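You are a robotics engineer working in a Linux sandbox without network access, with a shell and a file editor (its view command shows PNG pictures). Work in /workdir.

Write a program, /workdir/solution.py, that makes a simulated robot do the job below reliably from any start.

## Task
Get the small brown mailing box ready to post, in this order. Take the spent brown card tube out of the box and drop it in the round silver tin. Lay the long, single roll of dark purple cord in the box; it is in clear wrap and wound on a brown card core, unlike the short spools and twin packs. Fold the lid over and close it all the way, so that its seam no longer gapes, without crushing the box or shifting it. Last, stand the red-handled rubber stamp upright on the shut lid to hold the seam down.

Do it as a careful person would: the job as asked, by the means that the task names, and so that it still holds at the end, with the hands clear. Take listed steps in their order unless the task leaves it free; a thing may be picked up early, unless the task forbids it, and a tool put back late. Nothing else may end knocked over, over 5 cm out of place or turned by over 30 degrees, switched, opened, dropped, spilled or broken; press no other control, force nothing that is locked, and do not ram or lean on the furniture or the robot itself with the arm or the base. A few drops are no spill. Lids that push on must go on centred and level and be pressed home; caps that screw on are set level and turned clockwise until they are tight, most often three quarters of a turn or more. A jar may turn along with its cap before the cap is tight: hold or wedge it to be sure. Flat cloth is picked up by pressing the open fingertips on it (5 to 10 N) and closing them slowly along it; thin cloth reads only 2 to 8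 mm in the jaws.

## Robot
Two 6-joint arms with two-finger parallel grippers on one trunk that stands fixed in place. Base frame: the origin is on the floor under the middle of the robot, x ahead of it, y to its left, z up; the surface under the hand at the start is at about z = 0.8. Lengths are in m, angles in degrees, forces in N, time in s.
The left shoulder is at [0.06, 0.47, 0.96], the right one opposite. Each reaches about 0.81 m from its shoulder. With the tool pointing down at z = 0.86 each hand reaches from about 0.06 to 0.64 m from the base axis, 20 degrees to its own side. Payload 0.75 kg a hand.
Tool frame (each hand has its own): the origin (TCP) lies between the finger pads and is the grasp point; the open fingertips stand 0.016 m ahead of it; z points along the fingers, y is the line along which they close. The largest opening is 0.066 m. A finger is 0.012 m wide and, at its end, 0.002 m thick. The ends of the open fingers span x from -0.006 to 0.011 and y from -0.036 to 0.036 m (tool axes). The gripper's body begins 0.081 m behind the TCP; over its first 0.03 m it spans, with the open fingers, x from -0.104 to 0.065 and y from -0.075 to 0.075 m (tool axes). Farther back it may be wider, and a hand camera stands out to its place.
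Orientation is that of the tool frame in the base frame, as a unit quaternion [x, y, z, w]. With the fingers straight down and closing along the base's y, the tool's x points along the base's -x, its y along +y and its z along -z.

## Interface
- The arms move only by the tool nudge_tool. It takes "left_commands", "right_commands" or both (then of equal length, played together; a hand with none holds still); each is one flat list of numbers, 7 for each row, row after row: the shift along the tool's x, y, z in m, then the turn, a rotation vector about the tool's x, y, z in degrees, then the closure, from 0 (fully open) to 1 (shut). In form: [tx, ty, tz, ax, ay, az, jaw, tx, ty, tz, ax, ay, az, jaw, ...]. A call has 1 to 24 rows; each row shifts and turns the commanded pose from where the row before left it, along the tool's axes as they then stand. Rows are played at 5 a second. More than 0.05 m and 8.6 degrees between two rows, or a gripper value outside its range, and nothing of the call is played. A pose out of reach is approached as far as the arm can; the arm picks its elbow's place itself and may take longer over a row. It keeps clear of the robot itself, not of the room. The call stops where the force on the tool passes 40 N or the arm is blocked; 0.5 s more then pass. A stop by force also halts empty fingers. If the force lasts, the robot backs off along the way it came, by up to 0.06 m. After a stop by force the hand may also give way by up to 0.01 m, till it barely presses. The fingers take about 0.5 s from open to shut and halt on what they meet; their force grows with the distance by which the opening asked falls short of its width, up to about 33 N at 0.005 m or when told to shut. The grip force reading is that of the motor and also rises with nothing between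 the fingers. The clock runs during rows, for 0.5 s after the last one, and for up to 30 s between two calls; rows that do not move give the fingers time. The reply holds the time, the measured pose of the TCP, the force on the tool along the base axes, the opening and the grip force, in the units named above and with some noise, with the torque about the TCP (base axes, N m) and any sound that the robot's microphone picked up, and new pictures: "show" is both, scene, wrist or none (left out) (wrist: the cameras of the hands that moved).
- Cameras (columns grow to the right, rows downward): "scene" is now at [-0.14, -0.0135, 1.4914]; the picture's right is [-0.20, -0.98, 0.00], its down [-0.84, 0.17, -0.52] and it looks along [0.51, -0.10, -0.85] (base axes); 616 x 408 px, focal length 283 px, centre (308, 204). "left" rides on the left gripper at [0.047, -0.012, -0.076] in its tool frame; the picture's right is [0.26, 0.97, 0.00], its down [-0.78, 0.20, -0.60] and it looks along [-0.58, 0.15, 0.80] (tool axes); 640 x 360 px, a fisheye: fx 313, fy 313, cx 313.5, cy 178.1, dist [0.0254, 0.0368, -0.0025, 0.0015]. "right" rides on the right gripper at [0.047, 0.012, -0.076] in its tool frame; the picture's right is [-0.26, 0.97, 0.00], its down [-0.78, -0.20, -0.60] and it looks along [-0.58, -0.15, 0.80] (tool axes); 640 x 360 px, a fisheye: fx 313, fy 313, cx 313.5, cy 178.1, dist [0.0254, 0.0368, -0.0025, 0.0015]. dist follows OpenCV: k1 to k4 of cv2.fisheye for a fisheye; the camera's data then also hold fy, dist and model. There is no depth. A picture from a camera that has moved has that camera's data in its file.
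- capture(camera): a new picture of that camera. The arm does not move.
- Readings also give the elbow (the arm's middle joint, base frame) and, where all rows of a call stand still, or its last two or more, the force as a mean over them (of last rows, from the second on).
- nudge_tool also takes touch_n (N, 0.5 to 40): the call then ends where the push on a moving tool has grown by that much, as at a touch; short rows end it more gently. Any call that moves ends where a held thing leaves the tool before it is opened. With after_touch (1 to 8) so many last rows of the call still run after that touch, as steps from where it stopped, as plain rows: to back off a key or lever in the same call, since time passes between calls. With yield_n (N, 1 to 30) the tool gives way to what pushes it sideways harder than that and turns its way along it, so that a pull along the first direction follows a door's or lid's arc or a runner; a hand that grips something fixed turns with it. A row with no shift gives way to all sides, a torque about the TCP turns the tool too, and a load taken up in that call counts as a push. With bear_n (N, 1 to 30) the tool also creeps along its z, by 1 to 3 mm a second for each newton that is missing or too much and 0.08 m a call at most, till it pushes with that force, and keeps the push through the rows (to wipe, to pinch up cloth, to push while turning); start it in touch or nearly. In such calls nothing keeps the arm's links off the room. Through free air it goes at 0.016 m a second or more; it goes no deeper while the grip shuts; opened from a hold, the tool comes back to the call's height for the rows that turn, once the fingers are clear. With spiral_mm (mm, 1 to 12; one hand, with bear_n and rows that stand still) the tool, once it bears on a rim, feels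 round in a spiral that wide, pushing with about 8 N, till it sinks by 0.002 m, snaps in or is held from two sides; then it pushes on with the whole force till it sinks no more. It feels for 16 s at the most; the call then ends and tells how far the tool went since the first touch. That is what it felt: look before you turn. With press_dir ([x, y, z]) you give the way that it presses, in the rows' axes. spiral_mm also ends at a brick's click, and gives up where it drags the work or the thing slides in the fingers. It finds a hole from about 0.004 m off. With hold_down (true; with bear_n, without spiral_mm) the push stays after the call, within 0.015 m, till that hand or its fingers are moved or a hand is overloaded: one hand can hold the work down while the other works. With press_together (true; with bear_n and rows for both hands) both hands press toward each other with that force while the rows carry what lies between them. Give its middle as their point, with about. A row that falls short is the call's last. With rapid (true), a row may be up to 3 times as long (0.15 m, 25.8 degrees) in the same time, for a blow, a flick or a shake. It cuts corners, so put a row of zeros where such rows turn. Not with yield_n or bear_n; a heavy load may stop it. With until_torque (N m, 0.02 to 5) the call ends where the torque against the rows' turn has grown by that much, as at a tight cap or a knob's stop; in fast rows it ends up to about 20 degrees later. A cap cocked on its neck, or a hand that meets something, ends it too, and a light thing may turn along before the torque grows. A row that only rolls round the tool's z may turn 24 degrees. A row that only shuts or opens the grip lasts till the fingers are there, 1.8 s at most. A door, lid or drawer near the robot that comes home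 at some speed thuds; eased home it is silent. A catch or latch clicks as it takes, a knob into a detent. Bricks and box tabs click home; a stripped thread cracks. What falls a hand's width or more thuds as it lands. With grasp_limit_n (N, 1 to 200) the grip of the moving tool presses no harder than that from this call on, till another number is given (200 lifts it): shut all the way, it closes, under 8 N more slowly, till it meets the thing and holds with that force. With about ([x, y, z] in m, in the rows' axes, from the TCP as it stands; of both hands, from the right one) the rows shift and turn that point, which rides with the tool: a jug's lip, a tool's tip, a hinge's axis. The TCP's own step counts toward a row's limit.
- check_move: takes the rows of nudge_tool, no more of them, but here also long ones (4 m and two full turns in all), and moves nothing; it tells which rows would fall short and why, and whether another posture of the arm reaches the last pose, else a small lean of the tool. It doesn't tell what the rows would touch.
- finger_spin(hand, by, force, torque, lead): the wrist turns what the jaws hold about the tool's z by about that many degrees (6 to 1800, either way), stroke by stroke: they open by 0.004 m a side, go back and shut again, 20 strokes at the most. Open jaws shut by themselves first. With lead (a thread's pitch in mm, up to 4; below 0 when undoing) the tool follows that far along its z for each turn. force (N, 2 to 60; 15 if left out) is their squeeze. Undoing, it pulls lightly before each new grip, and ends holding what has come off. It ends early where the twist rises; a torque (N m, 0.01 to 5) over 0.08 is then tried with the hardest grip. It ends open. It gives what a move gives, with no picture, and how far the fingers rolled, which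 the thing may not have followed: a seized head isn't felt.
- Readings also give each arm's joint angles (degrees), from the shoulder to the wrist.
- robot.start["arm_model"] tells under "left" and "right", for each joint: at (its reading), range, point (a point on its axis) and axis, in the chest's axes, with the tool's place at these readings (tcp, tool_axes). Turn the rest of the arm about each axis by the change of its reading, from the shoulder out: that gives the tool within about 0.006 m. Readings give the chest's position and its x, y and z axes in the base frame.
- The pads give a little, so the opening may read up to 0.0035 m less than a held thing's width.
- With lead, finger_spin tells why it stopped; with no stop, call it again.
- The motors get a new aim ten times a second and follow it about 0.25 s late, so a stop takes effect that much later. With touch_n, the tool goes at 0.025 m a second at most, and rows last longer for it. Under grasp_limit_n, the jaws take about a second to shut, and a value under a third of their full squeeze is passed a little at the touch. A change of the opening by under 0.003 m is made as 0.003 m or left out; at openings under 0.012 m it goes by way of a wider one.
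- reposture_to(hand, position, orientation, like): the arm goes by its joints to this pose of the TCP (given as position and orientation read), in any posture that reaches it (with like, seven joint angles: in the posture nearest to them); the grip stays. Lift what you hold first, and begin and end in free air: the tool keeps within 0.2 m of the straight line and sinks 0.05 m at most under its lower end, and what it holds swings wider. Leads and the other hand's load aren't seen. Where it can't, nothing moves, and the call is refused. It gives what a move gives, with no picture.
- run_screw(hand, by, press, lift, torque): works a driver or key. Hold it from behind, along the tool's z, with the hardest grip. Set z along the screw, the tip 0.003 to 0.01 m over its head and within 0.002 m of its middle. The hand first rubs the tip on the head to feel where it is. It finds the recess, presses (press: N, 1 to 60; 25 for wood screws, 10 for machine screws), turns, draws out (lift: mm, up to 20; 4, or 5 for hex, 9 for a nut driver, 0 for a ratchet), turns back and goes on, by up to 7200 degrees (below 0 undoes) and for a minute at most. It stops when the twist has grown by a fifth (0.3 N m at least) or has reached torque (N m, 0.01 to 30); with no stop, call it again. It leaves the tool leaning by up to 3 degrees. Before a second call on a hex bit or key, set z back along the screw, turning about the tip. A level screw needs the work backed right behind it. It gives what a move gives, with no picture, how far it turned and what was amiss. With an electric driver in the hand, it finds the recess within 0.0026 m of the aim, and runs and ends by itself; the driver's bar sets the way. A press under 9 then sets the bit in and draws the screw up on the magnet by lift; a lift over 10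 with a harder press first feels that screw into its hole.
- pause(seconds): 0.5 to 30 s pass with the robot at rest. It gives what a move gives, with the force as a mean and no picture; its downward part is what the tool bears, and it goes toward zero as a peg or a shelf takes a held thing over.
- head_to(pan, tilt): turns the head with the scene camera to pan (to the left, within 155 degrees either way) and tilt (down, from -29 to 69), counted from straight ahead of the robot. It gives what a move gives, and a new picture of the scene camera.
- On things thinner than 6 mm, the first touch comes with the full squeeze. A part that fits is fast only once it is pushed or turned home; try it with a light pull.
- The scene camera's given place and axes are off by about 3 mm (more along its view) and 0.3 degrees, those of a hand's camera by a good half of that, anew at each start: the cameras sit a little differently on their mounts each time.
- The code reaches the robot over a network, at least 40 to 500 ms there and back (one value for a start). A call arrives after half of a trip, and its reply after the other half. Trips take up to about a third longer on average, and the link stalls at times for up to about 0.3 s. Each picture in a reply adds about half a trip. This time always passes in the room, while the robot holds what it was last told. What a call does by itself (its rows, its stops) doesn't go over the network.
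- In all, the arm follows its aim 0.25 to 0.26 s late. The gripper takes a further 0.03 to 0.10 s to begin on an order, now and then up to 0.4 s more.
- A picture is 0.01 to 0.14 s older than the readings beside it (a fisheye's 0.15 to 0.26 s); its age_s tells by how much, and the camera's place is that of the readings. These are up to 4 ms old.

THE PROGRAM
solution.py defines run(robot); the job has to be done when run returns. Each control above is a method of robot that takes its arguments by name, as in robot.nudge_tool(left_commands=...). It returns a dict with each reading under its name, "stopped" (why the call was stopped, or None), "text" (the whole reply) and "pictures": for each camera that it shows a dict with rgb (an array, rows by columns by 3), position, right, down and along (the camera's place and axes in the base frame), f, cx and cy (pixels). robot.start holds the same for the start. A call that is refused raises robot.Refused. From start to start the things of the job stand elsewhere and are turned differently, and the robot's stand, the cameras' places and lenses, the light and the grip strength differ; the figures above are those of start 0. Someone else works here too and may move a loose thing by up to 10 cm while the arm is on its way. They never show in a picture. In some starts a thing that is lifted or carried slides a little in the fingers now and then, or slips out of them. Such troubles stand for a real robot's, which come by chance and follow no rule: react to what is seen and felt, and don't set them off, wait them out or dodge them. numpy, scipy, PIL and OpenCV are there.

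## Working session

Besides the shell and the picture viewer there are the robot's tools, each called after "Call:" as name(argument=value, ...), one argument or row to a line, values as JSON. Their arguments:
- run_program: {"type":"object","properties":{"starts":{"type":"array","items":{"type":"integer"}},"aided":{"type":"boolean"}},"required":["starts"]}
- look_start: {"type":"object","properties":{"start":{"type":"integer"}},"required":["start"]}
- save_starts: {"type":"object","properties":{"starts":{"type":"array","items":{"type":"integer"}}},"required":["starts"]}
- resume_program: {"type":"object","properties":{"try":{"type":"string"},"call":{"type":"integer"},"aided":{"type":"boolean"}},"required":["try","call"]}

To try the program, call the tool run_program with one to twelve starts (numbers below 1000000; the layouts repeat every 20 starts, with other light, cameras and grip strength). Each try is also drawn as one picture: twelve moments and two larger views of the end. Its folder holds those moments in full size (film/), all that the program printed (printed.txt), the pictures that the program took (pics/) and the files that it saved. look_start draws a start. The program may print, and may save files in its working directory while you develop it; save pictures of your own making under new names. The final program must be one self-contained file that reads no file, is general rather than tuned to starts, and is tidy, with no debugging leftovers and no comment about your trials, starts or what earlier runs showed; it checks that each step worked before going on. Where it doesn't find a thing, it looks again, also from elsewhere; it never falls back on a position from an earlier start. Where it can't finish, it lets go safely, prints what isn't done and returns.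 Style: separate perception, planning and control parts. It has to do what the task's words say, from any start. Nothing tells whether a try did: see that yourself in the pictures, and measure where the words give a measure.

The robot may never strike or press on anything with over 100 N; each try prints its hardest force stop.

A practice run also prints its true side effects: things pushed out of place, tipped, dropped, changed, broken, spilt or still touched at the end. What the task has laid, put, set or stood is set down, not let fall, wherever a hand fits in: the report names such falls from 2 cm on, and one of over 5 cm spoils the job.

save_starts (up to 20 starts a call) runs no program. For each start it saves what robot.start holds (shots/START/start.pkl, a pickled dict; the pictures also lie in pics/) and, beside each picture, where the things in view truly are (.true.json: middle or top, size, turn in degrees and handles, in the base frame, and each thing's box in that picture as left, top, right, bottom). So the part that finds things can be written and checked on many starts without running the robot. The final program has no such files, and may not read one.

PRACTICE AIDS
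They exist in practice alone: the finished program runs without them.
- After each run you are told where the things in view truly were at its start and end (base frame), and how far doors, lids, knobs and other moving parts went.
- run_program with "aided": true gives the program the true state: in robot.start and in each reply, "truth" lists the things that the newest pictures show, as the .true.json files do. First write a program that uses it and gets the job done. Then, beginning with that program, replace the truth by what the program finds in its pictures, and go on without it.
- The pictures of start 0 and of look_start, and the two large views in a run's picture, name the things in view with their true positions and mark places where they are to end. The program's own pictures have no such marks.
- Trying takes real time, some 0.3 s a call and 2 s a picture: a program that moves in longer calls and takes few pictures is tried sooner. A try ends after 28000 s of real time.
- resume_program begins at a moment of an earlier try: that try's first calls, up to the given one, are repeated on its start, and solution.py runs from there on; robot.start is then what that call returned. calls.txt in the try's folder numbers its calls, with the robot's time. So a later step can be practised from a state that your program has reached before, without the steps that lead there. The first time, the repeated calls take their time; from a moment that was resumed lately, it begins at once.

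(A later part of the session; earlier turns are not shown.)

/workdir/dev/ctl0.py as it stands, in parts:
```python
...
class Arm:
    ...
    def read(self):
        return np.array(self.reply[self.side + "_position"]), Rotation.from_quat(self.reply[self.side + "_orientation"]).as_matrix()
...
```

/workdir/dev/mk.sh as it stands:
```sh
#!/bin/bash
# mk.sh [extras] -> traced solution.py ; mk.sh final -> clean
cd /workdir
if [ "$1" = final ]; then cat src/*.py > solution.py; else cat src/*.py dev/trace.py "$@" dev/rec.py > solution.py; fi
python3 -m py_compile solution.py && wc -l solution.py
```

```bash
cd /workdir; cat src/40_plan.py
```

```text
# ======================================================================== planning

HOVER = 0.04          # how far back from a grasp the hand takes its last look
HEADROOM = 0.026      # how far over a rim a load hangs before it is lowered
TIP = np.array([0.003, 0.0, 0.018])
EYE, GAZE = np.array([0.047, 0.0, -0.076]), np.array([-0.434, 0.0, 0.901])
BODY = np.concatenate([edge_points(cuboid((-0.028, 0.028), (-0.075, 0.075), (-0.111, -0.081)), 9),
                       edge_points(cuboid((-0.104, 0), (-0.028, 0.028), (-0.111, -0.081)), 6),
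                       edge_points(cuboid((0.028, 0.065), (-0.034, 0.034), (-0.111, -0.07)), 4),
                       lathe([(0.045, -z) for z in np.arange(0.12, 0.26, 0.02)], 12)])

# The attitudes of the tool that are tried, and what each costs for leaning oddly.
ANGLES = cuboid(range(-180, 180, 15), range(-54, 67, 8), range(-24, 25, 8))
ATTITUDES = np.array([attitude(*angles) for angles in ANGLES])
ODDNESS = abs(ANGLES[:, 1] - 18) / 16 + abs(ANGLES[:, 2]) / 7

# Where a thing is to go: the spot under its middle, the ways that its z may point (None for any),
# the shifts from there at which it may be let go, the rim to pass over, the thing that the spot is in or on,
# and the way out from there for each metre of height.
Goal = namedtuple("Goal", "spot ways shifts rim landmark exit", defaults=(UP,))
Transfer = namedtuple("Transfer", "cost arm grasp release goal")


class Kinematics:
    """An arm as waist, shoulder, elbow and a wrist whose three axes meet."""

    FLANGE = np.array([[0.0, 0.0, 1.0], [0.0, 1.0, 0.0], [-1.0, 0.0, 0.0]])
    LOW, HIGH = np.array([-150, -150, 28, -120, 12, -160]), np.array([150, -14, 150, 120, 118, 160])

    def __init__(self, start, side):
        model = start["arm_model"][side]
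        shoulder, elbow, wrist = np.array(model["point"])[[1, 3, 5]]
        self.shoulder = shoulder + start["chest position"]
        self.upper, self.fore = np.linalg.norm(elbow - shoulder), np.linalg.norm(wrist - elbow)
        self.hand = np.linalg.norm(model["tcp"] - wrist)

    def joints(self, pose):
        """The joint angles for a pose, or for arrays of positions and axes."""
        a, b = self.upper, self.fore
        x, y, z = (pose[0] - self.hand * pose[1][..., 2] - self.shoulder).T
        far = np.sqrt(x * x + y * y + z * z).clip(0.05, a + b - 0.001)
        waist = np.arctan2(y, x)
        rise = np.arctan2(z, np.hypot(x, y)) + np.arccos((a * a + far * far - b * b) / (2 * a * far))
        bend = np.arccos((far * far - a * a - b * b) / (2 * a * b))
        fore = Rotation.from_euler("ZY", np.transpose([waist, bend - rise])).inv().as_matrix()
        wrist = np.moveaxis(fore @ pose[1] @ self.FLANGE.T, (-2, -1), (0, 1))
        return np.degrees([waist, -rise, bend, np.arctan2(wrist[1, 0], -wrist[2, 0]),
                           np.arccos(wrist[0, 0].clip(-1, 1)), np.arctan2(wrist[0, 1], wrist[0, 2])]).T

    def pose(self, joints):
        upper = turn("ZY", joints[:2])
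        fore = upper @ rotation([0, joints[2], 0])
        axes = fore @ turn("XYX", joints[3:]) @ self.FLANGE
        return self.shoulder + self.upper * upper[:, 0] + self.fore * fore[:, 0] + self.hand * axes[:, 2], axes

    def strain(self, *poses):
        """What the worst of the poses costs for a twisted wrist and for joints near the end of their range."""
        joints = np.array([self.joints(pose) for pose in poses])
        room = np.minimum(joints - self.LOW, self.HIGH - joints).min(-1)
        cost = 0.7 * (12 - room).clip(0) + abs(joints[..., 3]) / 40 + abs(joints[..., 5]) / 45
        return np.where(room < 0, np.inf, cost).max(0)

    def lifted(self, pose, heights):
        """The pose raised by each of the heights, as far as the joints' ranges allow."""
        joints = self.joints((pose[0] + np.outer(heights, UP), np.array([pose[1]] * len(heights))))
        joints = joints.clip(np.minimum(self.LOW, joints[0]), np.maximum(self.HIGH, joints[0]))
        return [self.pose(row) for row in joints]

    def sweep(self, start, end, step):
        """Poses on the way that the joints take from start to end, each kept in its range."""
        first, last = self.joints(start), self.joints(end).clip(self.LOW, self.HIGH)
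        count = max(len(between(start, end, step, 500 * step)), int(abs(last - first).max() / (500 * step)))
        return [self.pose(joints) for joints in np.linspace(first, last, count + 1)[1:]]


def hand_points(width, load=None):
    """Points all over the hand and over its load, in the tool frame."""
    blocks = load.blocks() if load else []
    return np.concatenate([*finger_points(width), BODY] + [edge_points(block_corners(block), 5) for block in blocks])


class Room:
    """How far each place over the bench is from the nearest of some blocks, up to FAR."""

    CELL, UNIT, FAR = 0.002, 0.0002, 0.035
    CORNER, LAST = np.array([0.1, -0.64, TABLE - 0.01]), np.array([290, 640, 135])

    def __init__(self, blocks):
        self.gaps = np.full(self.LAST + 1, self.FAR / self.UNIT, np.uint8)
        for block in blocks:
            ((position, axes), low, high), corners = block, block_corners(block)
            span = tuple(map(slice, self.cells(corners.min(0) - self.FAR), self.cells(corners.max(0) + self.FAR) + 1))
            lines = [first + self.CELL * cells for first, cells in zip(self.CORNER - position, np.ogrid[span])]
            squares = 0
            for axis, least, most in zip(axes.T, low, high):
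                along = sum(np.float32(line * share) for line, share in zip(lines, axis) if abs(share) > 1e-4)
                squares = squares + np.maximum(least - along, along - most).clip(0) ** 2
            self.gaps[span] = np.minimum(self.gaps[span], np.sqrt(squares) / self.UNIT)

    def cells(self, points):
        return np.rint((points - self.CORNER) / self.CELL).astype(int).clip(0, self.LAST)

    def clearance(self, pose, points):
        """The least distance of the tool's points from the blocks."""
        return self.gaps[tuple(self.cells(placed(pose, points)).T)].min() * self.UNIT

    def risk(self, poses, points, margin=0.011):
        """What it costs that the tool comes nearer to the blocks than the margin."""
        gap = np.inf
        for pose in poses:
            gap = min(gap, self.clearance(pose, points))
            if gap < 0.001:
                return np.inf
        return 16 * max(0, 1 - gap / margin) ** 1.5


def ranked(costs, surcharge, bound, count=1):
    """The cheapest options under the bound as (total cost, index); the slow surcharge is asked sparingly."""
    best = []
    for index in np.argsort(costs):
        if costs[index] >= (best[-1][0] if len(best) == count else bound):
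            break
        total = costs[index] + surcharge(index)
        if total < bound:
            best = sorted(best + [(total, index)])[:count]
    return best


def route(kinematics, start, goal, points, room, step, margin=0.025):
    """The way to the goal that rises no more than it takes to keep the margin, as far as that can be kept."""
    ends = [(pose[0], room.clearance(pose, points) - 0.003) for pose in (start, goal)]

    def shortfall(pose):
        wanted = min(margin, *(gap + 0.3 * np.linalg.norm(pose[0] - position) for position, gap in ends))
        return max(0, wanted - room.clearance(pose, points))

    way = [start] + kinematics.sweep(start, goal, 0.006)
    if any(map(shortfall, way)):
        lifts = np.arange(0, 0.24, 0.006)
        columns = [kinematics.lifted(pose, lifts) for pose in way]
        costs = np.array([[shortfall(pose) for pose in column] for column in columns]) * 5000 + 25 * lifts + 1
        way = [columns[station][level] for station, level in cheapest_profile(costs)]
    return thinned(way + [goal], step, 7)


def cheapest_profile(costs):
    """The cells (station, level) of the cheapest walk through all stations that begins and ends on level 0."""
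    levels = np.arange(costs.shape[1])
    totals, entries = np.where(levels == 0, 0.0, np.inf), []
    for column in costs:
        sums = np.cumsum(column)
        options = totals[:, None] + abs(sums - sums[:, None]) + column[np.minimum.outer(levels, levels)]
        totals = options.min(0)
        entries.append(options.argmin(0))
    cells, level = [], 0
    for station in reversed(range(len(costs))):
        entry = entries[station][level]
        cells += [(station, passed) for passed in np.linspace(level, entry, abs(entry - level) + 1, dtype=int)]
        level = entry
    return cells[::-1]


def viewpoint(arm, bench, point, tool, distance):
    """A pose, with axes near the given ones, whose camera looks at the point from that far; or None."""
    tools = np.concatenate([[tool], ATTITUDES[(ANGLES[:, 2] == 0) & (ANGLES[:, 1] > -20)]])
    positions = point - tools @ (EYE + distance * GAZE)
    turns = np.degrees(Rotation.from_matrix(tools @ tool.T).magnitude())
    flatness = np.degrees(np.arccos(-(tools @ GAZE)[:, 2]))
    costs = arm.kinematics.strain((positions, tools)) + turns / 10 + (flatness - 46).clip(0) / 4
    points, room = hand_points(arm.OPEN, arm.load), Room(bench.blocks(type(arm.load)))
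    screens = bench[Box].blocks() if Box in bench else []

    def surcharge(index):
        pose = positions[index], tools[index]
        return room.risk([pose], points, 0.03) + 15 * screened(placed(pose, EYE), point[None], screens)[0]

    return next(((positions[index], tools[index]) for _, index in ranked(costs, surcharge, 50)), None)


def heading(tool):
    """The yaw of the tool's attitude."""
    return bearing(-tool[:, 0])


def lowest_tip(tools, width):
    """How far the lower fingertip is above the TCP."""
    return (tools[..., 2, :] @ cuboid((-0.002, 0.007), (-width / 2, width / 2), [0.017]).T).min(-1)


def backed(pose, distance):
    return moved(pose, -distance * pose[1][..., 2])


def in_hand(grasp, thing):
    """The thing in the tool frame, as the closing fingers will centre and turn it."""
    position, axes = chained(inverse(grasp), thing.pose())
    centre = placed((position, axes), thing.centre()) * [1, 0, 1]
    axes = swing(axes[:, 2], unit(axes[:, 2] * [1, 0, 1])) @ axes
    return thing.at(centre - axes @ thing.centre(), axes)


def plan_grasps(arm, bench, room, thing, count):
    """The cheapest poses in which to close the fingers on the thing, as (cost, pose)."""
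    axis, handle = thing.pose()[1][:, 2], placed(thing.pose(), thing.handle())
    tools = turn("Z", [bearing(axis) * (abs(axis[2]) < 0.9)]) @ ATTITUDES
    square = abs(tools[:, :, 1] @ axis) < np.sin(np.radians(thing.SKEW))
    tools, oddness = (np.repeat(values[square], len(thing.GRIPS), 0) for values in (tools, ODDNESS))
    along, beside, short = np.resize(thing.GRIPS, (len(tools), 3)).T[..., None]
    poses = handle + along * axis + beside * tools[:, :, 1] - short * tools[:, :, 2], tools
    costs = (oddness + (250 * abs(along) + 550 * abs(beside) + 250 * short).ravel()
             + arm.kinematics.strain(poses, backed(poses, HOVER), moved(poses, 0.05 * UP)))
    opening = bench.opening(thing)
    costs[poses[0][:, 2] + lowest_tip(tools, opening) < bench.floor(handle, type(thing)) + 0.001] = np.inf
    points, between_tips = hand_points(opening), cuboid((-0.002, 0.007), np.arange(-0.5, 0.5, 0.04) * opening, [0.017])

    def surcharge(index):
        pose = poses[0][index], tools[index]
        if room.clearance(pose, between_tips) < 0.001:
            return np.inf
        return room.risk([pose, backed(pose, HOVER / 2), backed(pose, HOVER), moved(pose, 0.03 * UP)], points)

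    return [(cost, (poses[0][index], tools[index])) for cost, index in ranked(costs, surcharge, 30, count)]


def over_rim(release, load, goal):
    """The pose over the release in which the load hangs clear of the goal's rim."""
    bottom = placed(release, np.concatenate(load.corners()))[:, 2].min()
    return moved(release, goal.exit * (goal.rim + HEADROOM - bottom))


def plan_release(arm, room, load, goal, width, near=None):
    """The cheapest pose, if possible with axes near the given ones, in which to let go of the load."""
    tools, costs = ATTITUDES, ODDNESS
    if near is not None:
        tools = np.concatenate([[near], tools])
        costs = np.r_[0, costs] / 2 + np.degrees(Rotation.from_matrix(tools @ near.T).magnitude()) / 5
    if goal.ways is not None:
        axes = tools @ load.pose()[1][:, 2]
        wanted = goal.ways[(axes @ goal.ways.T).argmax(1)]
        close = (axes * wanted).sum(1) > np.cos(np.radians(10))
        tools, costs = (swing(axes, wanted) @ tools)[close], costs[close]
    bottoms = np.minimum((tools[:, 2] @ np.concatenate(load.corners()).T).min(1), lowest_tip(tools, width) - 0.001)
    outline = tools[:, :2] @ np.concatenate([block_corners(block) for block in load.blocks()]).T
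    positions = goal.spot - np.c_[(outline.min(2) + outline.max(2)) / 2, bottoms]
    positions = np.concatenate([positions + shift for shift in goal.shifts])
    tools = np.concatenate([tools] * len(goal.shifts))
    rise = goal.exit * (goal.rim + HEADROOM - goal.spot[2])
    costs = (np.concatenate([costs + shift @ shift / 0.012 ** 2 for shift in goal.shifts])
             + arm.kinematics.strain((positions, tools), (positions + rise, tools)))
    points = hand_points(width + load.SLACK)

    def surcharge(index):
        return room.risk([(positions[index] + rise * share, tools[index]) for share in (0, 0.3, 0.6, 1)], points)

    return next(((cost, (positions[index], tools[index])) for cost, index in ranked(costs, surcharge, 30)),
                (np.inf, None))


def plan_holds(arms, bench, room, thing):
    """The cheapest grasps of all arms, as (cost, arm, pose)."""
    holds = [(cost, arm, grasp) for arm in arms for cost, grasp in plan_grasps(arm, bench, room, thing, 60)]
    return sorted(holds, key=lambda hold: hold[0])


def plan_transfer(holds, room, thing, goal):
    """The cheapest way to take the thing to the goal by one of the holds."""
    best = Transfer(np.inf, None, None, None, goal)
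    for cost, arm, grasp in holds:
        if cost < best.cost:
            extra, release = plan_release(arm, room, in_hand(grasp, thing), goal, thing.WIDTH)
            if cost + extra < best.cost:
                best = Transfer(cost + extra, arm, grasp, release, goal)
    return best


def free_spots(bench, kind, near):
    """A few bare spots on the bench, apart from each other, the nearest to a point first."""
    spots = np.insert(grid(0.3, 0.02) + [0.3, near[1]], 2, TABLE, axis=1)
    taken = np.concatenate([edge_points(corners, 8) for thing in bench.others(kind) for corners in thing.corners()])
    chosen = []
    for spot in sorted(spots[abs(spots[:, 0] - 0.34) < 0.09], key=lambda spot: np.linalg.norm(spot - near)):
        if (all(np.linalg.norm(spot - other) > 0.09 for other in chosen)
                and np.linalg.norm((taken - spot)[:, :2], axis=1).min() > 0.07):
            chosen.append(spot)
    return chosen[:4]


def on_bench(spot, ways):
    return Goal(spot, ways, np.zeros((1, 3)), TABLE, None)


def plan_lift(arms, bench, thing, goal):
    """The transfer that only lifts a thing that lies at its goal, so that it can be set down again."""
    holds = plan_holds(arms, bench, Room(bench.blocks(type(thing))), thing)
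    cost, arm, grasp = holds[0] if holds else (np.inf, None, None)
    return Transfer(cost, arm, grasp, grasp, goal)


def plan_move(arms, bench, thing, goal):
    """The transfer to the goal or, if that is awkward, to a stop on the bench from which it is easier."""
    room = Room(bench.blocks(type(thing)))
    holds = plan_holds(arms, bench, room, thing)
    best = plan_transfer(holds, room, thing, goal)
    bound = best.cost - 6
    for spot in free_spots(bench, type(thing), thing.middle()):
        for height, axes in thing.stops():
            if holds and bound > max(12, holds[0][0] + 2):
                first = plan_transfer(holds, room, thing, on_bench(spot, axes[None, :, 2]))
                if first.cost < bound:
                    stopped = thing.at(spot + height * UP, axes)
                    onward = plan_transfer(plan_holds(arms, bench, room, stopped), room, stopped, goal)
                    if onward.cost < bound:
                        best, bound = first, max(first.cost, onward.cost)
    return best


def likely_pushes(bench, thing):
    """Spots behind the thing, each with the shift of a fingertip that takes it into the open; the best first."""
    balls, pushes = thing.balls(), []
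    handy = bench[Box].middle()[0] + 0.02 if bench[Box].inset(balls).min() > 0 else 0.36
    tightest = min(bench.wall_gaps(balls).min(), thing.BALL) - 0.003

    def openness(points):
        gaps = bench.wall_gaps(points).clip(0, 0.035) - 0.1 * abs(points[..., 0] - handy)
        return np.mean(gaps.mean(-1) + gaps.max(-1))

    for way in lathe([(1, 0)], 24):
        tips = balls.mean(0) - np.outer(np.arange(0.004, 0.08, 0.001), way)
        spans = np.linalg.norm((balls - tips[:, None])[..., :2], axis=2) - thing.BALL
        tips[:, 2] = balls[spans.argmin(1), 2] + 0.4 * thing.BALL
        last = np.argmax((spans.min(1) > 0.02) | (bench.wall_gaps(tips) < 0.0025))
        leeway = spans[last].min()
        stages = balls + np.multiply.outer([0.008, 0.018, 0.028], way)[:, None]
        shift = way * (leeway + 0.028)
        passage = bench.wall_gaps(np.linspace(tips[last], tips[last] + shift, 12))
        if bench.wall_gaps(stages).min() > tightest and passage.min() > min(passage[0], 0.012) - 0.0005:
            gain = openness(stages) - openness(balls)
            pushes.append((gain * max(leeway + 0.005, 0.0001), tips[last], shift))
    return [push[1:] for push in sorted(pushes, key=lambda push: -push[0])[:6]]


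def plan_nudge(arms, bench, thing):
    """An arm, the pose in which its shut fingertips stand behind the thing, and their shift; or None."""
    room, points, options = Room(bench.blocks(type(thing))), hand_points(0), []
    points = points[points[:, 2] < 0.005]
    for rank, (tip, shift) in enumerate(likely_pushes(bench, thing)):
        poses = tip - ATTITUDES @ TIP, ATTITUDES

        def surcharge(index):
            pose = poses[0][index] + 0.003 * unit(shift), ATTITUDES[index]      # the fingers may brush the wall
            return room.risk([pose, backed(pose, HOVER / 2), backed(pose, HOVER), moved(pose, shift)], points)

        for arm in arms:
            costs = (3 * rank + ODDNESS / 2 + 3 * abs(ATTITUDES[:, :, 0] @ unit(shift))
                     + arm.kinematics.strain(poses, backed(poses, HOVER)))
            options += [(cost, (arm, (poses[0][index], ATTITUDES[index]), shift))
                        for cost, index in ranked(costs, surcharge, 40)]
    return min(options, key=lambda option: option[0], default=(0, None))[1]


def plan_fold(arms, bench):
    """An arm, and the poses in which its shut fingertips push the lid over and ease it home."""
    box = bench[Box]
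    angles = np.r_[np.arange(box.angle + 20, 12, -5), np.arange(10, -1, -0.6)]
    radii = np.interp(angles, (0, 90), (0.0855, 0.088))      # the fingertip rolls on the lid
    tips = np.array([placed(box.opened(angle).lid(), [radius, 0, 0.001]) for angle, radius in zip(angles, radii)])
    level = ANGLES[:, 2] == 0
    tools, points = ATTITUDES[level], hand_points(0)
    points = points[points[:, 2] < -0.035]
    stages = [(tip, Room(bench.blocks(Box) + box.opened(min(angle, box.angle)).blocks()))
              for tip, angle in zip(tips[::3], angles[::3])]

    def surcharge(index):
        tool = tools[index]
        return max(room.risk([(tip - tool @ TIP, tool)], points, 0.015) for tip, room in stages)

    options = []
    for arm in arms:
        costs = ODDNESS[level] + arm.kinematics.strain(*((tip - tools @ TIP, tools) for tip, _ in stages))
        options += [(cost, arm, tools[index]) for cost, index in ranked(costs, surcharge, 30)]
    if not options:
        return None, []
    _, arm, tool = min(options, key=lambda option: option[0])
    return arm, [(tip - tool @ TIP, tool) for tip in tips]
```

```bash
cd /workdir; cat src/50_control.py
```

```text
# ======================================================================== control


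class Slipped(Exception):
    """The load has left the fingers."""


class Arm:
    """One arm, moved by the true pose of its tool; load is what it holds, in the tool frame.

    Each joint has to be led by its PLAY in the way that it moves; sag is what it falls short by
    beyond that, and offsets are what the pictures show its reading to be off by.
    """

    PLAY = np.array([0.15, 0.4, 0.48, 0.22, 0.25, 0.2])
    OPEN = 0.066

    def __init__(self, robot, side):
        self.robot, self.side, self.reply = robot, side, robot.start
        self.load, self.taken_at = None, 0.0      # and the opening at which the fingers met it
        self.kinematics = Kinematics(robot.start, side)
        self.offsets, self.sag, self.way = np.zeros(6), np.zeros(6), np.zeros(6)
        self.aim = self.kinematics.joints(self.reading())
        self.jaw = float(np.clip(1 - self.width() / self.OPEN, 0, 1))
        self.home = np.array([0.22, np.copysign(0.45, self.kinematics.shoulder[1]), 1.05]), attitude(0)

    def width(self):
        return self.reply[f"{self.side}_width"]

    def reading(self):
        return (np.array(self.reply[f"{self.side}_position"]),
                Rotation.from_quat(self.reply[f"{self.side}_orientation"]).as_matrix())

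    def joints(self):
        return self.kinematics.joints(self.reading()) + self.offsets

    def pose(self):
        return self.kinematics.pose(self.joints())

    def placed_load(self):
        """The load in the base frame."""
        return self.load.at(*chained(self.pose(), self.load.pose()))

    def holds(self, thing):
        return thing.WIDTHS[0] < self.width() < thing.WIDTHS[1]

    def twisted(self):
        """Whether a roll that was taken lying flat has turned in the fingers, so that its pose is unknown."""
        return isinstance(self.load, Roll) and self.load.flat and self.width() < self.taken_at - 0.0025

    def lead(self, pose):
        """How far the aim has to be ahead of the joints; the shoulder's load and friction grow with the reach."""
        reach = np.linalg.norm((backed(pose, self.kinematics.hand)[0] - self.kinematics.shoulder)[:2])
        return self.sag + self.PLAY * self.way + np.eye(6)[1] * (0.9 - reach * (3.2 - 1.6 * self.way[1]))

    def sinking_way(self):
        """The way in which each joint moves as the tool sinks."""
        return np.clip((self.kinematics.joints(moved(self.pose(), -0.005 * UP)) - self.joints()) / 0.15, -1, 1)

    def play(self, rows, **options):
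        """Play one call; returns whether it ran to its end."""
        commands = {f"{self.side}_commands": np.ravel([[*row, self.jaw] for row in rows]).astype(float).tolist()}
        width = self.width()
        self.reply = self.robot.nudge_tool(**commands, **{"show": "none", **options})
        stopped = self.reply["stopped"]
        if stopped or "bear_n" in options:      # the robot has shifted the aim itself
            self.aim, self.sag = self.kinematics.joints(self.reading()), np.zeros(6)
        if "bear_n" in options and not stopped:
            self.way = self.sinking_way()
            self.aim = self.aim + self.lead(self.pose())
        if self.load and (stopped or self.width() < width - 0.001):      # the load may still be sliding
            self.reply = self.robot.pause(seconds=1.0)
        if self.load and not self.holds(self.load):
            raise Slipped
        return not stopped

    def wait(self, rows=1, **options):
        return self.play(np.zeros((rows, 6)), **options)

    def follow(self, poses, free=True):
        """Go through the poses, a row each; returns whether nothing stopped it.

        At the end of a move through free air the arm learns its sag.
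        """
        joints, aim, rows = self.joints(), self.kinematics.pose(self.aim), []
        for pose in poses:
            goal = self.kinematics.joints(pose)
            self.way = np.clip(self.way + (goal - joints) / 0.15, -1, 1)
            joints, self.aim = goal, goal - self.offsets + self.lead(pose)
            for position, axes in between(aim, self.kinematics.pose(self.aim), 0.049, 8.4):
                rows.append([*(position - aim[0]) @ aim[1], *rotation_vector(aim[1].T @ axes)])
                aim = position, axes
        if not all(self.play(rows[first:first + 24]) for first in range(0, len(rows), 24)):
            return False
        if free:
            self.sag = np.clip(self.sag + 0.7 * (joints - self.joints()), -2, 2)
        return True

    def go(self, pose, step=0.008, free=True):
        return self.follow(between(self.pose(), pose, step, 4), free)

    def distance(self, pose):
        return np.linalg.norm(self.pose()[0] - pose[0])

    def settle(self, pose, tolerance=0.002):
        """Go to the pose, and make up for what the soft joints fall short by; give up if something is in the way."""
        sag = self.sag
        for _ in range(3):
            if self.distance(pose) < tolerance:
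                break
            if not self.go(pose, 0.006) or self.distance(pose) > 0.009:
                self.sag = sag
                return False
        return True

    def feel_floor(self, floor):
        """Sink till a fingertip touches the floor, and correct the offsets by that; returns whether it did."""
        def gap():
            return self.pose()[0][2] + lowest_tip(self.pose()[1], self.width()) - floor

        self.bear_down(gap() + 0.012, 3)
        if gap() > 0.011:
            return False
        self.offsets = self.offsets + self.kinematics.joints(moved(self.pose(), -gap() * UP)) - self.joints()
        return True

    def rise(self, height, way=UP):
        return self.follow(self.kinematics.sweep(self.pose(), moved(self.pose(), height * way), 0.008))

    def bear_down(self, depth, force):
        """Take up the shoulder's play, sink by feel by little more than the depth, and press with the force."""
        if self.way[1] < self.sinking_way()[1] - 0.2:
            self.way = self.sinking_way()
            self.follow([self.pose()], free=False)
        self.wait(min(int(depth / 0.0032) + 4, 24), bear_n=force, press_dir=(-self.pose()[1][2]).tolist())

    def push(self, shift):
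        """Move slowly by the shift, with a fingertip against something."""
        self.go(moved(self.pose(), shift), 0.003, free=False)

    def grip(self, width, force=15.0):
        jaw = float(np.clip(1 - width / self.OPEN, 0, 1))
        if jaw != self.jaw:
            self.jaw = jaw
            self.wait(2, grasp_limit_n=force)

    def span(self):
        """How wide the load may be between the fingers once it rests."""
        return max(self.width(), self.load.WIDTH)

    def let_go(self):
        width, self.load = self.span() + self.load.SLACK, None
        self.grip(width)

    def look(self, spread):
        """The view of the hand's camera, in which the joints' offsets may be off by the spread."""
        self.wait(show="wrist")
        picture = self.reply["pictures"][self.side]
        view = HandView(picture, self.kinematics, self.reading(), self.offsets, self.width())
        view.spread = spread
        return view
```

```bash
cd /workdir; cat src/60_job.py
```

```text
# ======================================================================== the job

# How far the joints' offsets may be off: before any look, after one elsewhere, and after one close by.
UNKNOWN = np.array([1.2, 1.2, 1.5, 2.0, 2.0, 3.0])
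ROUGH = np.array([0.4, 0.4, 0.4, 1.0, 1.0, 1.0])
FINE = np.array([0.15, 0.15, 0.15, 0.3, 0.3, 0.3])
SEEN = 0.5            # the least rating of a sighting that is believed
SHUT = 2.2            # the most that the lid's angle may measure when it is shut
DANGLING = TABLE + 0.14      # at this height of the hand, a load clears the walls however it hangs


class Unfinished(Exception):
    """The job can't go on."""


def in_tin(bench):
    spot = np.r_[bench[Tin].state[:2], TABLE + Tin.FLOOR]
    return Goal(spot, None, np.outer([0.005, 0.011, 0.017, 0.035], UP), TABLE + Tin.HEIGHT, Tin)


def in_box(bench):
    """The hand goes in and out at a slant, to get under the flap of the open lid."""
    position, (ahead, across, _) = bench[Box].pose()[0], bench[Box].pose()[1].T
    return Goal(position + (Box.FLOOR + 0.002) * UP, np.outer([1, -1], across),
                np.outer(np.arange(-0.012, 0.007, 0.002), ahead), TABLE + Box.HEIGHT, Box, UP + 0.3 * ahead)


def on_lid(bench):
    spot = placed(bench[Box].opened(0).lid(), [0.069, 0, 0.001])
    return Goal(spot, UP[None], np.zeros((1, 3)), spot[2], Box)


def arrived(bench, thing, goal):
    """Whether the thing rests, pointing as it should, in or on the goal's landmark."""
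    corners, axis = np.concatenate(thing.corners()), thing.pose()[1][:, 2]
    if goal.rim > goal.spot[2]:
        return bench[goal.landmark].inset(corners).min() > -0.006 and corners[:, 2].max() < goal.rim + 0.003
    return np.linalg.norm((thing.middle() - goal.spot)[:2]) < 0.02 and (goal.ways @ axis).max() > 0.98


class Job:
    def __init__(self, robot):
        self.robot, self.bench, self.calibrations = robot, Bench(), {}
        self.arms = [Arm(robot, side) for side in ("left", "right")]
        self.steps = [("drop the card tube in the tin", lambda: self.deliver(Tube, in_tin)),
                      ("lay the roll of cord in the box", lambda: self.deliver(Roll, in_box)),
                      ("close the lid", self.shut_lid),
                      ("stand the stamp on the lid", lambda: self.deliver(Stamp, on_lid))]

    # ---------------------------------------------------------------- getting about

    def travel(self, arm, goal):
        """Go round the things to the pose. The roll goes in short legs, and no further once it is twisted."""
        for other in self.arms:
            if other is not arm and goal is not arm.home:
                self.park(other)
        points, room = hand_points(arm.width(), arm.load), Room(self.bench.blocks(type(arm.load)) + Bench.STOCK)
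        for _ in range(3):
            way = route(arm.kinematics, arm.pose(), goal, points, room, 0.015 if arm.load else 0.03)
            leg = 4 if isinstance(arm.load, Roll) else len(way)
            if all(arm.twisted() or arm.follow(way[first:first + leg]) for first in range(0, len(way), leg)):
                return
        raise Unfinished(f"the {arm.side} arm is blocked")

    def park(self, arm):
        if arm.distance(arm.home) > 0.06:
            self.travel(arm, arm.home)

    def nearest_arm(self, point):
        """The arm that holds something or else the one nearest to the point, and easy axes for its tool there."""
        arm = min(self.arms, key=lambda arm: (not arm.load, np.linalg.norm(point - arm.kinematics.shoulder)))
        return arm, attitude(bearing(point - arm.kinematics.shoulder), 15)

    # ---------------------------------------------------------------- looking

    def look_at(self, arm, point, tool, distance, spread):
        pose = viewpoint(arm, self.bench, point, tool, distance)
        if pose:
            self.travel(arm, pose)
            if not arm.load:
                arm.grip(arm.OPEN)
        return self.look(arm, spread)

    def look(self, arm, spread):
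        """The hand's view; it also shows where the hand's load is now."""
        view = arm.look(spread)
        if arm.load:
            sighting = find_in_hand(view, arm.load)
            if sighting.rating > 0.35:
                arm.load = sighting.thing
            self.bench[type(arm.load)] = arm.placed_load()
        return view

    def overview(self, pan=0, tilt=52):
        return View(self.robot.head_to(pan=pan, tilt=tilt)["pictures"]["scene"])

    def further_views(self, near, small):
        """Views from the head, unless the thing is small, and from the hands over all of the bench."""
        for pan, tilt in () if small else ((0, 52), (25, 42), (-25, 42)):
            for arm in self.arms:
                self.park(arm)
            yield self.overview(pan, tilt)
        spots = [near, *cuboid((0.28, 0.44), np.arange(-0.4, 0.41, 0.16), [TABLE + 0.02])]
        for spot in sorted(spots, key=lambda spot: np.linalg.norm(spot - near)):
            arm, tool = self.nearest_arm(spot)
            if not arm.load:
                yield self.look_at(arm, spot, attitude(heading(tool), -10), 0.28, FINE)

    def search(self, kind):
        """Put the thing on the bench wherever it seems to be, and yield each time, till no view is left."""
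        near = self.bench[kind].middle() if kind in self.bench else np.r_[WORK_AREA.mean(0), TABLE]
        for view in self.further_views(near, kind is Tube):
            sighting = find(view, self.bench, kind, near, 1.0)
            if sighting.rating > SEEN:
                self.bench[kind] = sighting.thing
                yield
        raise Unfinished(f"the {kind.NAME} is nowhere to be seen")

    def survey(self):
        for arm in self.arms:
            self.park(arm)
        view, middle = self.overview(), np.r_[WORK_AREA.mean(0), TABLE]
        for kind in (Box, Tin, Stamp, Roll):
            sighting = find(view, self.bench, kind, middle, 1.0)
            if sighting.rating > SEEN:
                self.bench[kind] = sighting.thing
            else:
                next(self.search(kind))
        self.bench[Tube] = Tube(placed(self.bench[Box].pose(), UP * (Box.FLOOR + Tube.LENGTH / 2)))

    def has_moved(self, kind):
        """Whether the head's camera finds the box or the tin in a new place; if so, the bench is updated."""
        before = self.bench[kind]
        sighting = find(self.overview(), self.bench, kind, before.middle(), 0.03)
        if sighting.rating < SEEN:
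            next(self.search(kind))
        elif np.linalg.norm(sighting.thing.corners()[0] - before.corners()[0], axis=1).max() > 0.006:
            self.bench[kind] = before.at(*sighting.thing.pose())
        return self.bench[kind] is not before

    def calibrate(self, arm):
        """Look at the box from the hand and from the head, which gives the arm's offsets and the lid's angle."""
        hints = self.search(Box)
        for _ in range(6):
            point, across = self.bench[Box].middle() + 0.015 * UP, self.bench[Box].pose()[1][:, 1] * -arm.home[0][1]
            view = self.look_at(arm, point, attitude(bearing(across), 20), 0.28, UNKNOWN)
            if self.has_moved(Box) and np.linalg.norm((self.bench[Box].middle() - point)[:2]) > 0.02:
                continue
            sighting = align(view, self.bench, Box, 0.03, (-8, -4, 0, 4, 8))
            if sighting.rating > SEEN:
                self.bench[Box] = self.bench[Box].opened(sighting.thing.angle)
                arm.offsets = self.calibrations[arm] = sighting.error
                return
            next(hints)
        raise Unfinished("the mailing box can't be made out")

    def still_there(self, arm, view, kind, tolerance):
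        """Whether the hand's view shows the thing about where it was; if so, it corrects the arm's offsets."""
        sighting = align(view, self.bench, kind, 0.015)
        there = sighting.rating > SEEN and np.linalg.norm(view.tool(sighting.error)[0] - view.tool()[0]) < tolerance
        if there:
            arm.offsets = view.error = sighting.error
        return there

    def in_place(self, arm, view, kind):
        """Whether the box or the tin is where it was, as the hand's view or else the head shows it."""
        if not self.still_there(arm, view, kind, 0.012):
            if self.has_moved(kind):
                return False
            self.still_there(arm, view, kind, 0.02)
        return True

    def inspect(self, arm, kind, tool):
        """Find a portable thing from close by; if it is far from where it was, look at it there once more."""
        hints, followed = self.search(kind), False
        while True:
            if arm not in self.calibrations:
                self.calibrate(arm)
            arm.offsets = self.calibrations[arm]
            point = self.bench[kind].middle()
            holder = self.bench.holder(point)
            target = (point + self.bench[holder or kind].middle()) / 2
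            view = self.look_at(arm, target, attitude(heading(tool), kind.LEAN), 0.23 if holder is Box else 0.19, ROUGH)
            if holder:
                self.in_place(arm, view, holder)
            view.spread = FINE / 3
            sighting = find(view, self.bench, kind, point, 0.13)
            if sighting.rating > SEEN:
                self.bench[kind] = read_label(view, sighting.thing) if kind is Roll else sighting.thing
                if followed or np.linalg.norm(sighting.thing.middle() - point) < 0.05:
                    return
                followed = True
            else:
                next(hints)
                arm, tool = self.nearest_arm(self.bench[kind].middle())

    # ---------------------------------------------------------------- handling

    def hover(self, arm, kind, pose, opening, tolerance):
        """Go short of the pose and look at the thing from there; returns whether it is still in its place."""
        if arm not in self.calibrations:
            self.calibrate(arm)
        arm.offsets = self.calibrations[arm]
        arm.grip(opening)
        self.travel(arm, backed(pose, HOVER))
        arm.settle(backed(pose, HOVER), 0.004)
        return self.still_there(arm, self.look(arm, ROUGH), kind, tolerance)

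    def pick(self, arm, kind, grasp, misses):
        """Take the thing; returns whether the fingers got it. After two misses it needn't show in the last look."""
        thing = self.bench[kind]
        if not self.hover(arm, kind, grasp, self.bench.opening(thing), 0.008 + 0.003 * misses) and misses < 2:
            return False
        if self.close_in(arm, grasp, thing):
            arm.grip(0, thing.SQUEEZE)
            if arm.holds(thing):
                arm.load, arm.taken_at = in_hand(arm.pose(), thing), arm.width()
                arm.rise(0.025)
                arm.offsets = self.calibrations[arm]
                return True
            arm.grip(self.bench.opening(thing))
        arm.go(backed(grasp, HOVER))
        return False

    def nudge(self, kind):
        """Push the thing into the open with a fingertip; returns whether a hand could get there."""
        plan = plan_nudge(self.arms, self.bench, self.bench[kind])
        if not plan:
            return False
        arm, pose, shift = plan
        self.hover(arm, kind, pose, 0, 0.01)
        if arm.settle(backed(pose, 0.022)) and arm.go(moved(pose, 0.008 * UP), 0.004, free=False):
            arm.bear_down(0.002, 2)
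            arm.push(shift + max(pose[0][2] - arm.pose()[0][2], 0) * UP)
        arm.rise(HOVER, -pose[1][:, 2])
        self.bench[kind] = self.bench[kind].at(*moved(self.bench[kind].pose(), shift / 2))
        return True

    def tip_over(self, arm):
        """Set the roll down in the open, and brush the fin of its wrap down with the tip of an open finger."""
        if not self.put_aside(arm):
            return
        arm.grip(arm.OPEN)
        room, points, tool = Room(self.bench.blocks(Roll) + Bench.STOCK), hand_points(arm.OPEN), arm.pose()[1]
        tool = swing(tool[:, 1], unit(tool[:, 1] * [1, 1, 0])) @ tool
        start = np.r_[arm.pose()[0][:2], TABLE + 2.3 * Roll.RADIUS - lowest_tip(tool, arm.OPEN)], tool
        stroke = max(np.outer([0.08, -0.08], tool[:, 1]),
                     key=lambda stroke: room.clearance(moved(start, stroke), points) - 0.01 * stroke[0])
        if room.clearance(moved(start, stroke), points) > 0.005 and arm.go(start) and arm.settle(start):
            arm.push(stroke)
        arm.rise(HOVER)
        self.bench[Roll] = self.bench[Roll].at(*moved(self.bench[Roll].pose(), stroke / 2))

    def close_in(self, arm, grasp, thing):
        """Bring the open fingers to the grasp; where that is low over the floor, they go down to touch it."""
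        if not arm.settle(backed(grasp, HOVER / 2 + 0.005)):
            return False
        floor = float(self.bench.floor(thing.middle(), type(thing)))
        low = grasp[0][2] + lowest_tip(grasp[1], arm.width()) < floor + 0.012
        if low and (floor == TABLE or isinstance(thing, Roll)):
            return arm.go(moved(grasp, 0.008 * UP)) and arm.feel_floor(floor)
        return arm.settle(grasp)

    def put(self, arm, goal_on, tool):
        """Set the load down at the goal and let go of it; returns whether that could be done."""
        kind = type(arm.load)
        for _ in range(5):
            goal, room = goal_on(self.bench), Room(self.bench.blocks(kind))
            _, release = plan_release(arm, room, arm.load, goal, arm.span(), tool)
            if not release:
                return False
            if kind is Roll:
                self.turn_load(arm, room, release[1])
            self.travel(arm, over_rim(release, arm.load, goal))
            if arm.twisted():
                return False
            view, tool = self.look(arm, ROUGH), release[1]
            if goal.landmark and not self.in_place(arm, view, goal.landmark):
                continue
            _, release = plan_release(arm, room, arm.load, goal, arm.span(), tool)
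            if release and degrees_between(tool, release[1]) < 12 and self.lower(arm, release, goal):
                self.leave(arm, goal.rim - goal.spot[2] + 0.04, goal.exit)
                return True
        return False

    def leave(self, arm, height, way):
        """Let go of the load, and take the hand away from it."""
        self.bench[type(arm.load)] = arm.placed_load()
        arm.let_go()
        arm.rise(height, way)

    def set_down(self, arm):
        """Set the load down on whatever is right under it."""
        point = arm.placed_load().middle()
        for depth in np.arange(point[2] - self.bench.floor(point, type(arm.load)), 0, -0.06):
            arm.bear_down(depth, 3)
        self.leave(arm, HOVER, -arm.pose()[1][:, 2])

    def turn_load(self, arm, room, tool):
        """Turn a long load on the spot if there is room, so that it passes over the box's wall end on."""
        turned = arm.pose()[0], tool
        if (degrees_between(arm.pose()[1], tool) > 30 and arm.kinematics.strain(turned) < 12
                and not room.risk([turned], hand_points(arm.width(), arm.load), 0.015)):
            self.travel(arm, turned)

    def lower(self, arm, release, goal):
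        """Bring the load down to the release; if it meets something on the way, go back up."""
        hover = over_rim(release, arm.load, goal)
        done = arm.settle(hover, 0.005) and arm.settle(moved(hover, -0.012 * goal.exit))
        if goal.rim > goal.spot[2]:
            done = done and arm.go(release, 0.005, free=False)
        elif done:
            arm.bear_down(arm.pose()[0][2] - release[0][2] + 0.008, 3)
        if done and (arm.pose()[0][2] - release[0][2] < 0.015 or not goal.landmark):
            return True
        arm.go(hover)
        return False

    def put_aside(self, arm):
        """Set the load down on a bare spot of the bench; returns False if that had to be done by feel alone."""
        thing = arm.placed_load()
        ways = np.array([sign * axes[:, 2] for _, axes in thing.STANCES for sign in (1, -1)])
        tilts = abs(ways[:, 2] - thing.axes[2, 2])
        spots = free_spots(self.bench, type(thing), thing.middle())
        for spot in spots:
            if self.put(arm, lambda bench: on_bench(spot, ways[tilts < tilts.min() + 0.01]), arm.pose()[1]):
                return True
        if spots and self.bench.holder(arm.pose()[0]):
            for spot in (arm.pose()[0], spots[0]):
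                arm.go((np.r_[spot[:2], DANGLING], arm.pose()[1]), 0.015)
        self.set_down(arm)
        return False

    def note_slip(self, arm):
        """Expect the load on whatever is under the hand, and take the hand away; returns how far the load fell."""
        kind, point = type(arm.load), arm.placed_load().middle()
        height, axes = kind.STANCES[0]
        self.bench[kind], arm.load = kind(np.r_[point[:2], self.bench.floor(point, kind) + height], axes), None
        arm.rise(0.05)
        return point[2] - self.bench[kind].middle()[2]

    # ---------------------------------------------------------------- the steps

    def deliver(self, kind, goal_on):
        """Bring a thing to its goal, from wherever it is or gets to, till a look shows it set down there."""
        room = Room(self.bench.blocks(kind))
        holds = plan_holds(self.arms, self.bench, room, self.bench[kind])
        plan = plan_transfer(holds, room, self.bench[kind], goal_on(self.bench))
        arm, tool = (plan.arm, plan.grasp[1]) if plan.arm else self.nearest_arm(self.bench[kind].middle())
        misses, fallen, upside_down = 0, False, False
        for tries in range(16):
            if tries and not arrived(self.bench, self.bench[kind], goal_on(self.bench)):
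                for container in (Box, Tin):
                    self.has_moved(container)
            self.inspect(arm, kind, tool)
            thing, goal = self.bench[kind], goal_on(self.bench)
            there = arrived(self.bench, thing, goal)
            if there and (not fallen and (thing.flat or upside_down) or tries > 9):
                return
            plan = (plan_lift if there else plan_move)(self.arms, self.bench, thing, goal)
            if not plan.arm or misses > 2:
                if not self.nudge(kind) and not there:
                    break
                misses, upside_down = 0, False
                continue
            arm, tool = plan.arm, plan.grasp[1]
            try:
                if not self.pick(arm, kind, plan.grasp, misses):
                    misses += 1
                    continue
                upside_down = not thing.flat and arm.taken_at > Roll.ON_EDGE
                misses, fallen, tool = 0, False, plan.release[1]
                if not (thing.flat or upside_down):
                    self.tip_over(arm)
                elif there:
                    self.set_down(arm)
                elif not self.put(arm, goal_on if plan.goal is goal else lambda bench: plan.goal, tool):
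                    self.put_aside(arm)
            except Slipped:
                fallen, upside_down = self.note_slip(arm) > 0.035 and kind is not Tube, False
        raise Unfinished(f"the {kind.NAME} would not get to its place")

    def shut_lid(self):
        """Fold the lid over with a fingertip and press it home, till a look shows it shut."""
        for force in (4, 6, 8):
            arm, stroke = plan_fold(self.arms, self.bench)
            if not arm:
                raise Unfinished("no hand can get at the lid")
            arm.grip(0, 5)
            self.travel(arm, stroke[0])
            if arm.follow(stroke, free=False):
                arm.bear_down(0.006, force)
            self.bench[Box] = self.bench[Box].opened(0)
            arm.rise(0.04)
            self.calibrate(arm)
            from_head = find(self.overview(), self.bench, Box, self.bench[Box].middle(), 0.01).thing
            if (self.bench[Box].angle + from_head.angle) / 2 < SHUT:
                return
        raise Unfinished("the lid would not shut")

    def do(self):
        self.survey()
        while self.steps:
            self.steps[0][1]()
            self.steps.pop(0)

    def withdraw(self):
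        """Leave both hands empty and clear of the things."""
        for arm in self.arms:
            try:
                if arm.load:
                    self.put_aside(arm)
            except Slipped:
                self.note_slip(arm)
            except Unfinished:
                self.set_down(arm)
        for arm in self.arms:
            self.park(arm)


def run(robot):
    job = Job(robot)
    for stage in (job.do, job.withdraw):
        try:
            stage()
        except (Unfinished, Slipped, robot.Refused) as trouble:
            print(f"Stopped: {trouble}.")
    print("Not done: " + "; ".join(name for name, _ in job.steps) + "." if job.steps else "The box is ready to post.")
```

```bash
cd /workdir; bash dev/mk.sh final; python3 - <<'E'
import ast,re,collections
s=open('solution.py').read(); t=ast.parse(s)
names=collections.Counter(re.findall(r'[A-Za-z_][A-Za-z_0-9]*',s))
defs=set()
for n in ast.walk(t):
    if isinstance(n,(ast.FunctionDef,ast.ClassDef)): defs.add(n.name)
    if isinstance(n,ast.Name) and isinstance(n.ctx,ast.Store): defs.add(n.id)
    if isinstance(n,ast.Attribute) and isinstance(n.ctx,ast.Store): defs.add(n.attr)
    if isinstance(n,ast.arg): defs.add(n.arg)
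print([d for d in defs if names[d]<2])
E
grep -n -i -E "truth|start [0-9]|trial run|debug|open\(|pickle|imwrite|print\(" solution.py; cp solution.py dev/final_v2.py.txt; md5sum solution.py
```

```text
1764 solution.py
['run']
1763:            print(f"Stopped: {trouble}.")
1764:    print("Not done: " + "; ".join(name for name, _ in job.steps) + "." if job.steps else "The box is ready to post.")
43f8579ca61f93aada842134bded1ced  solution.py
```

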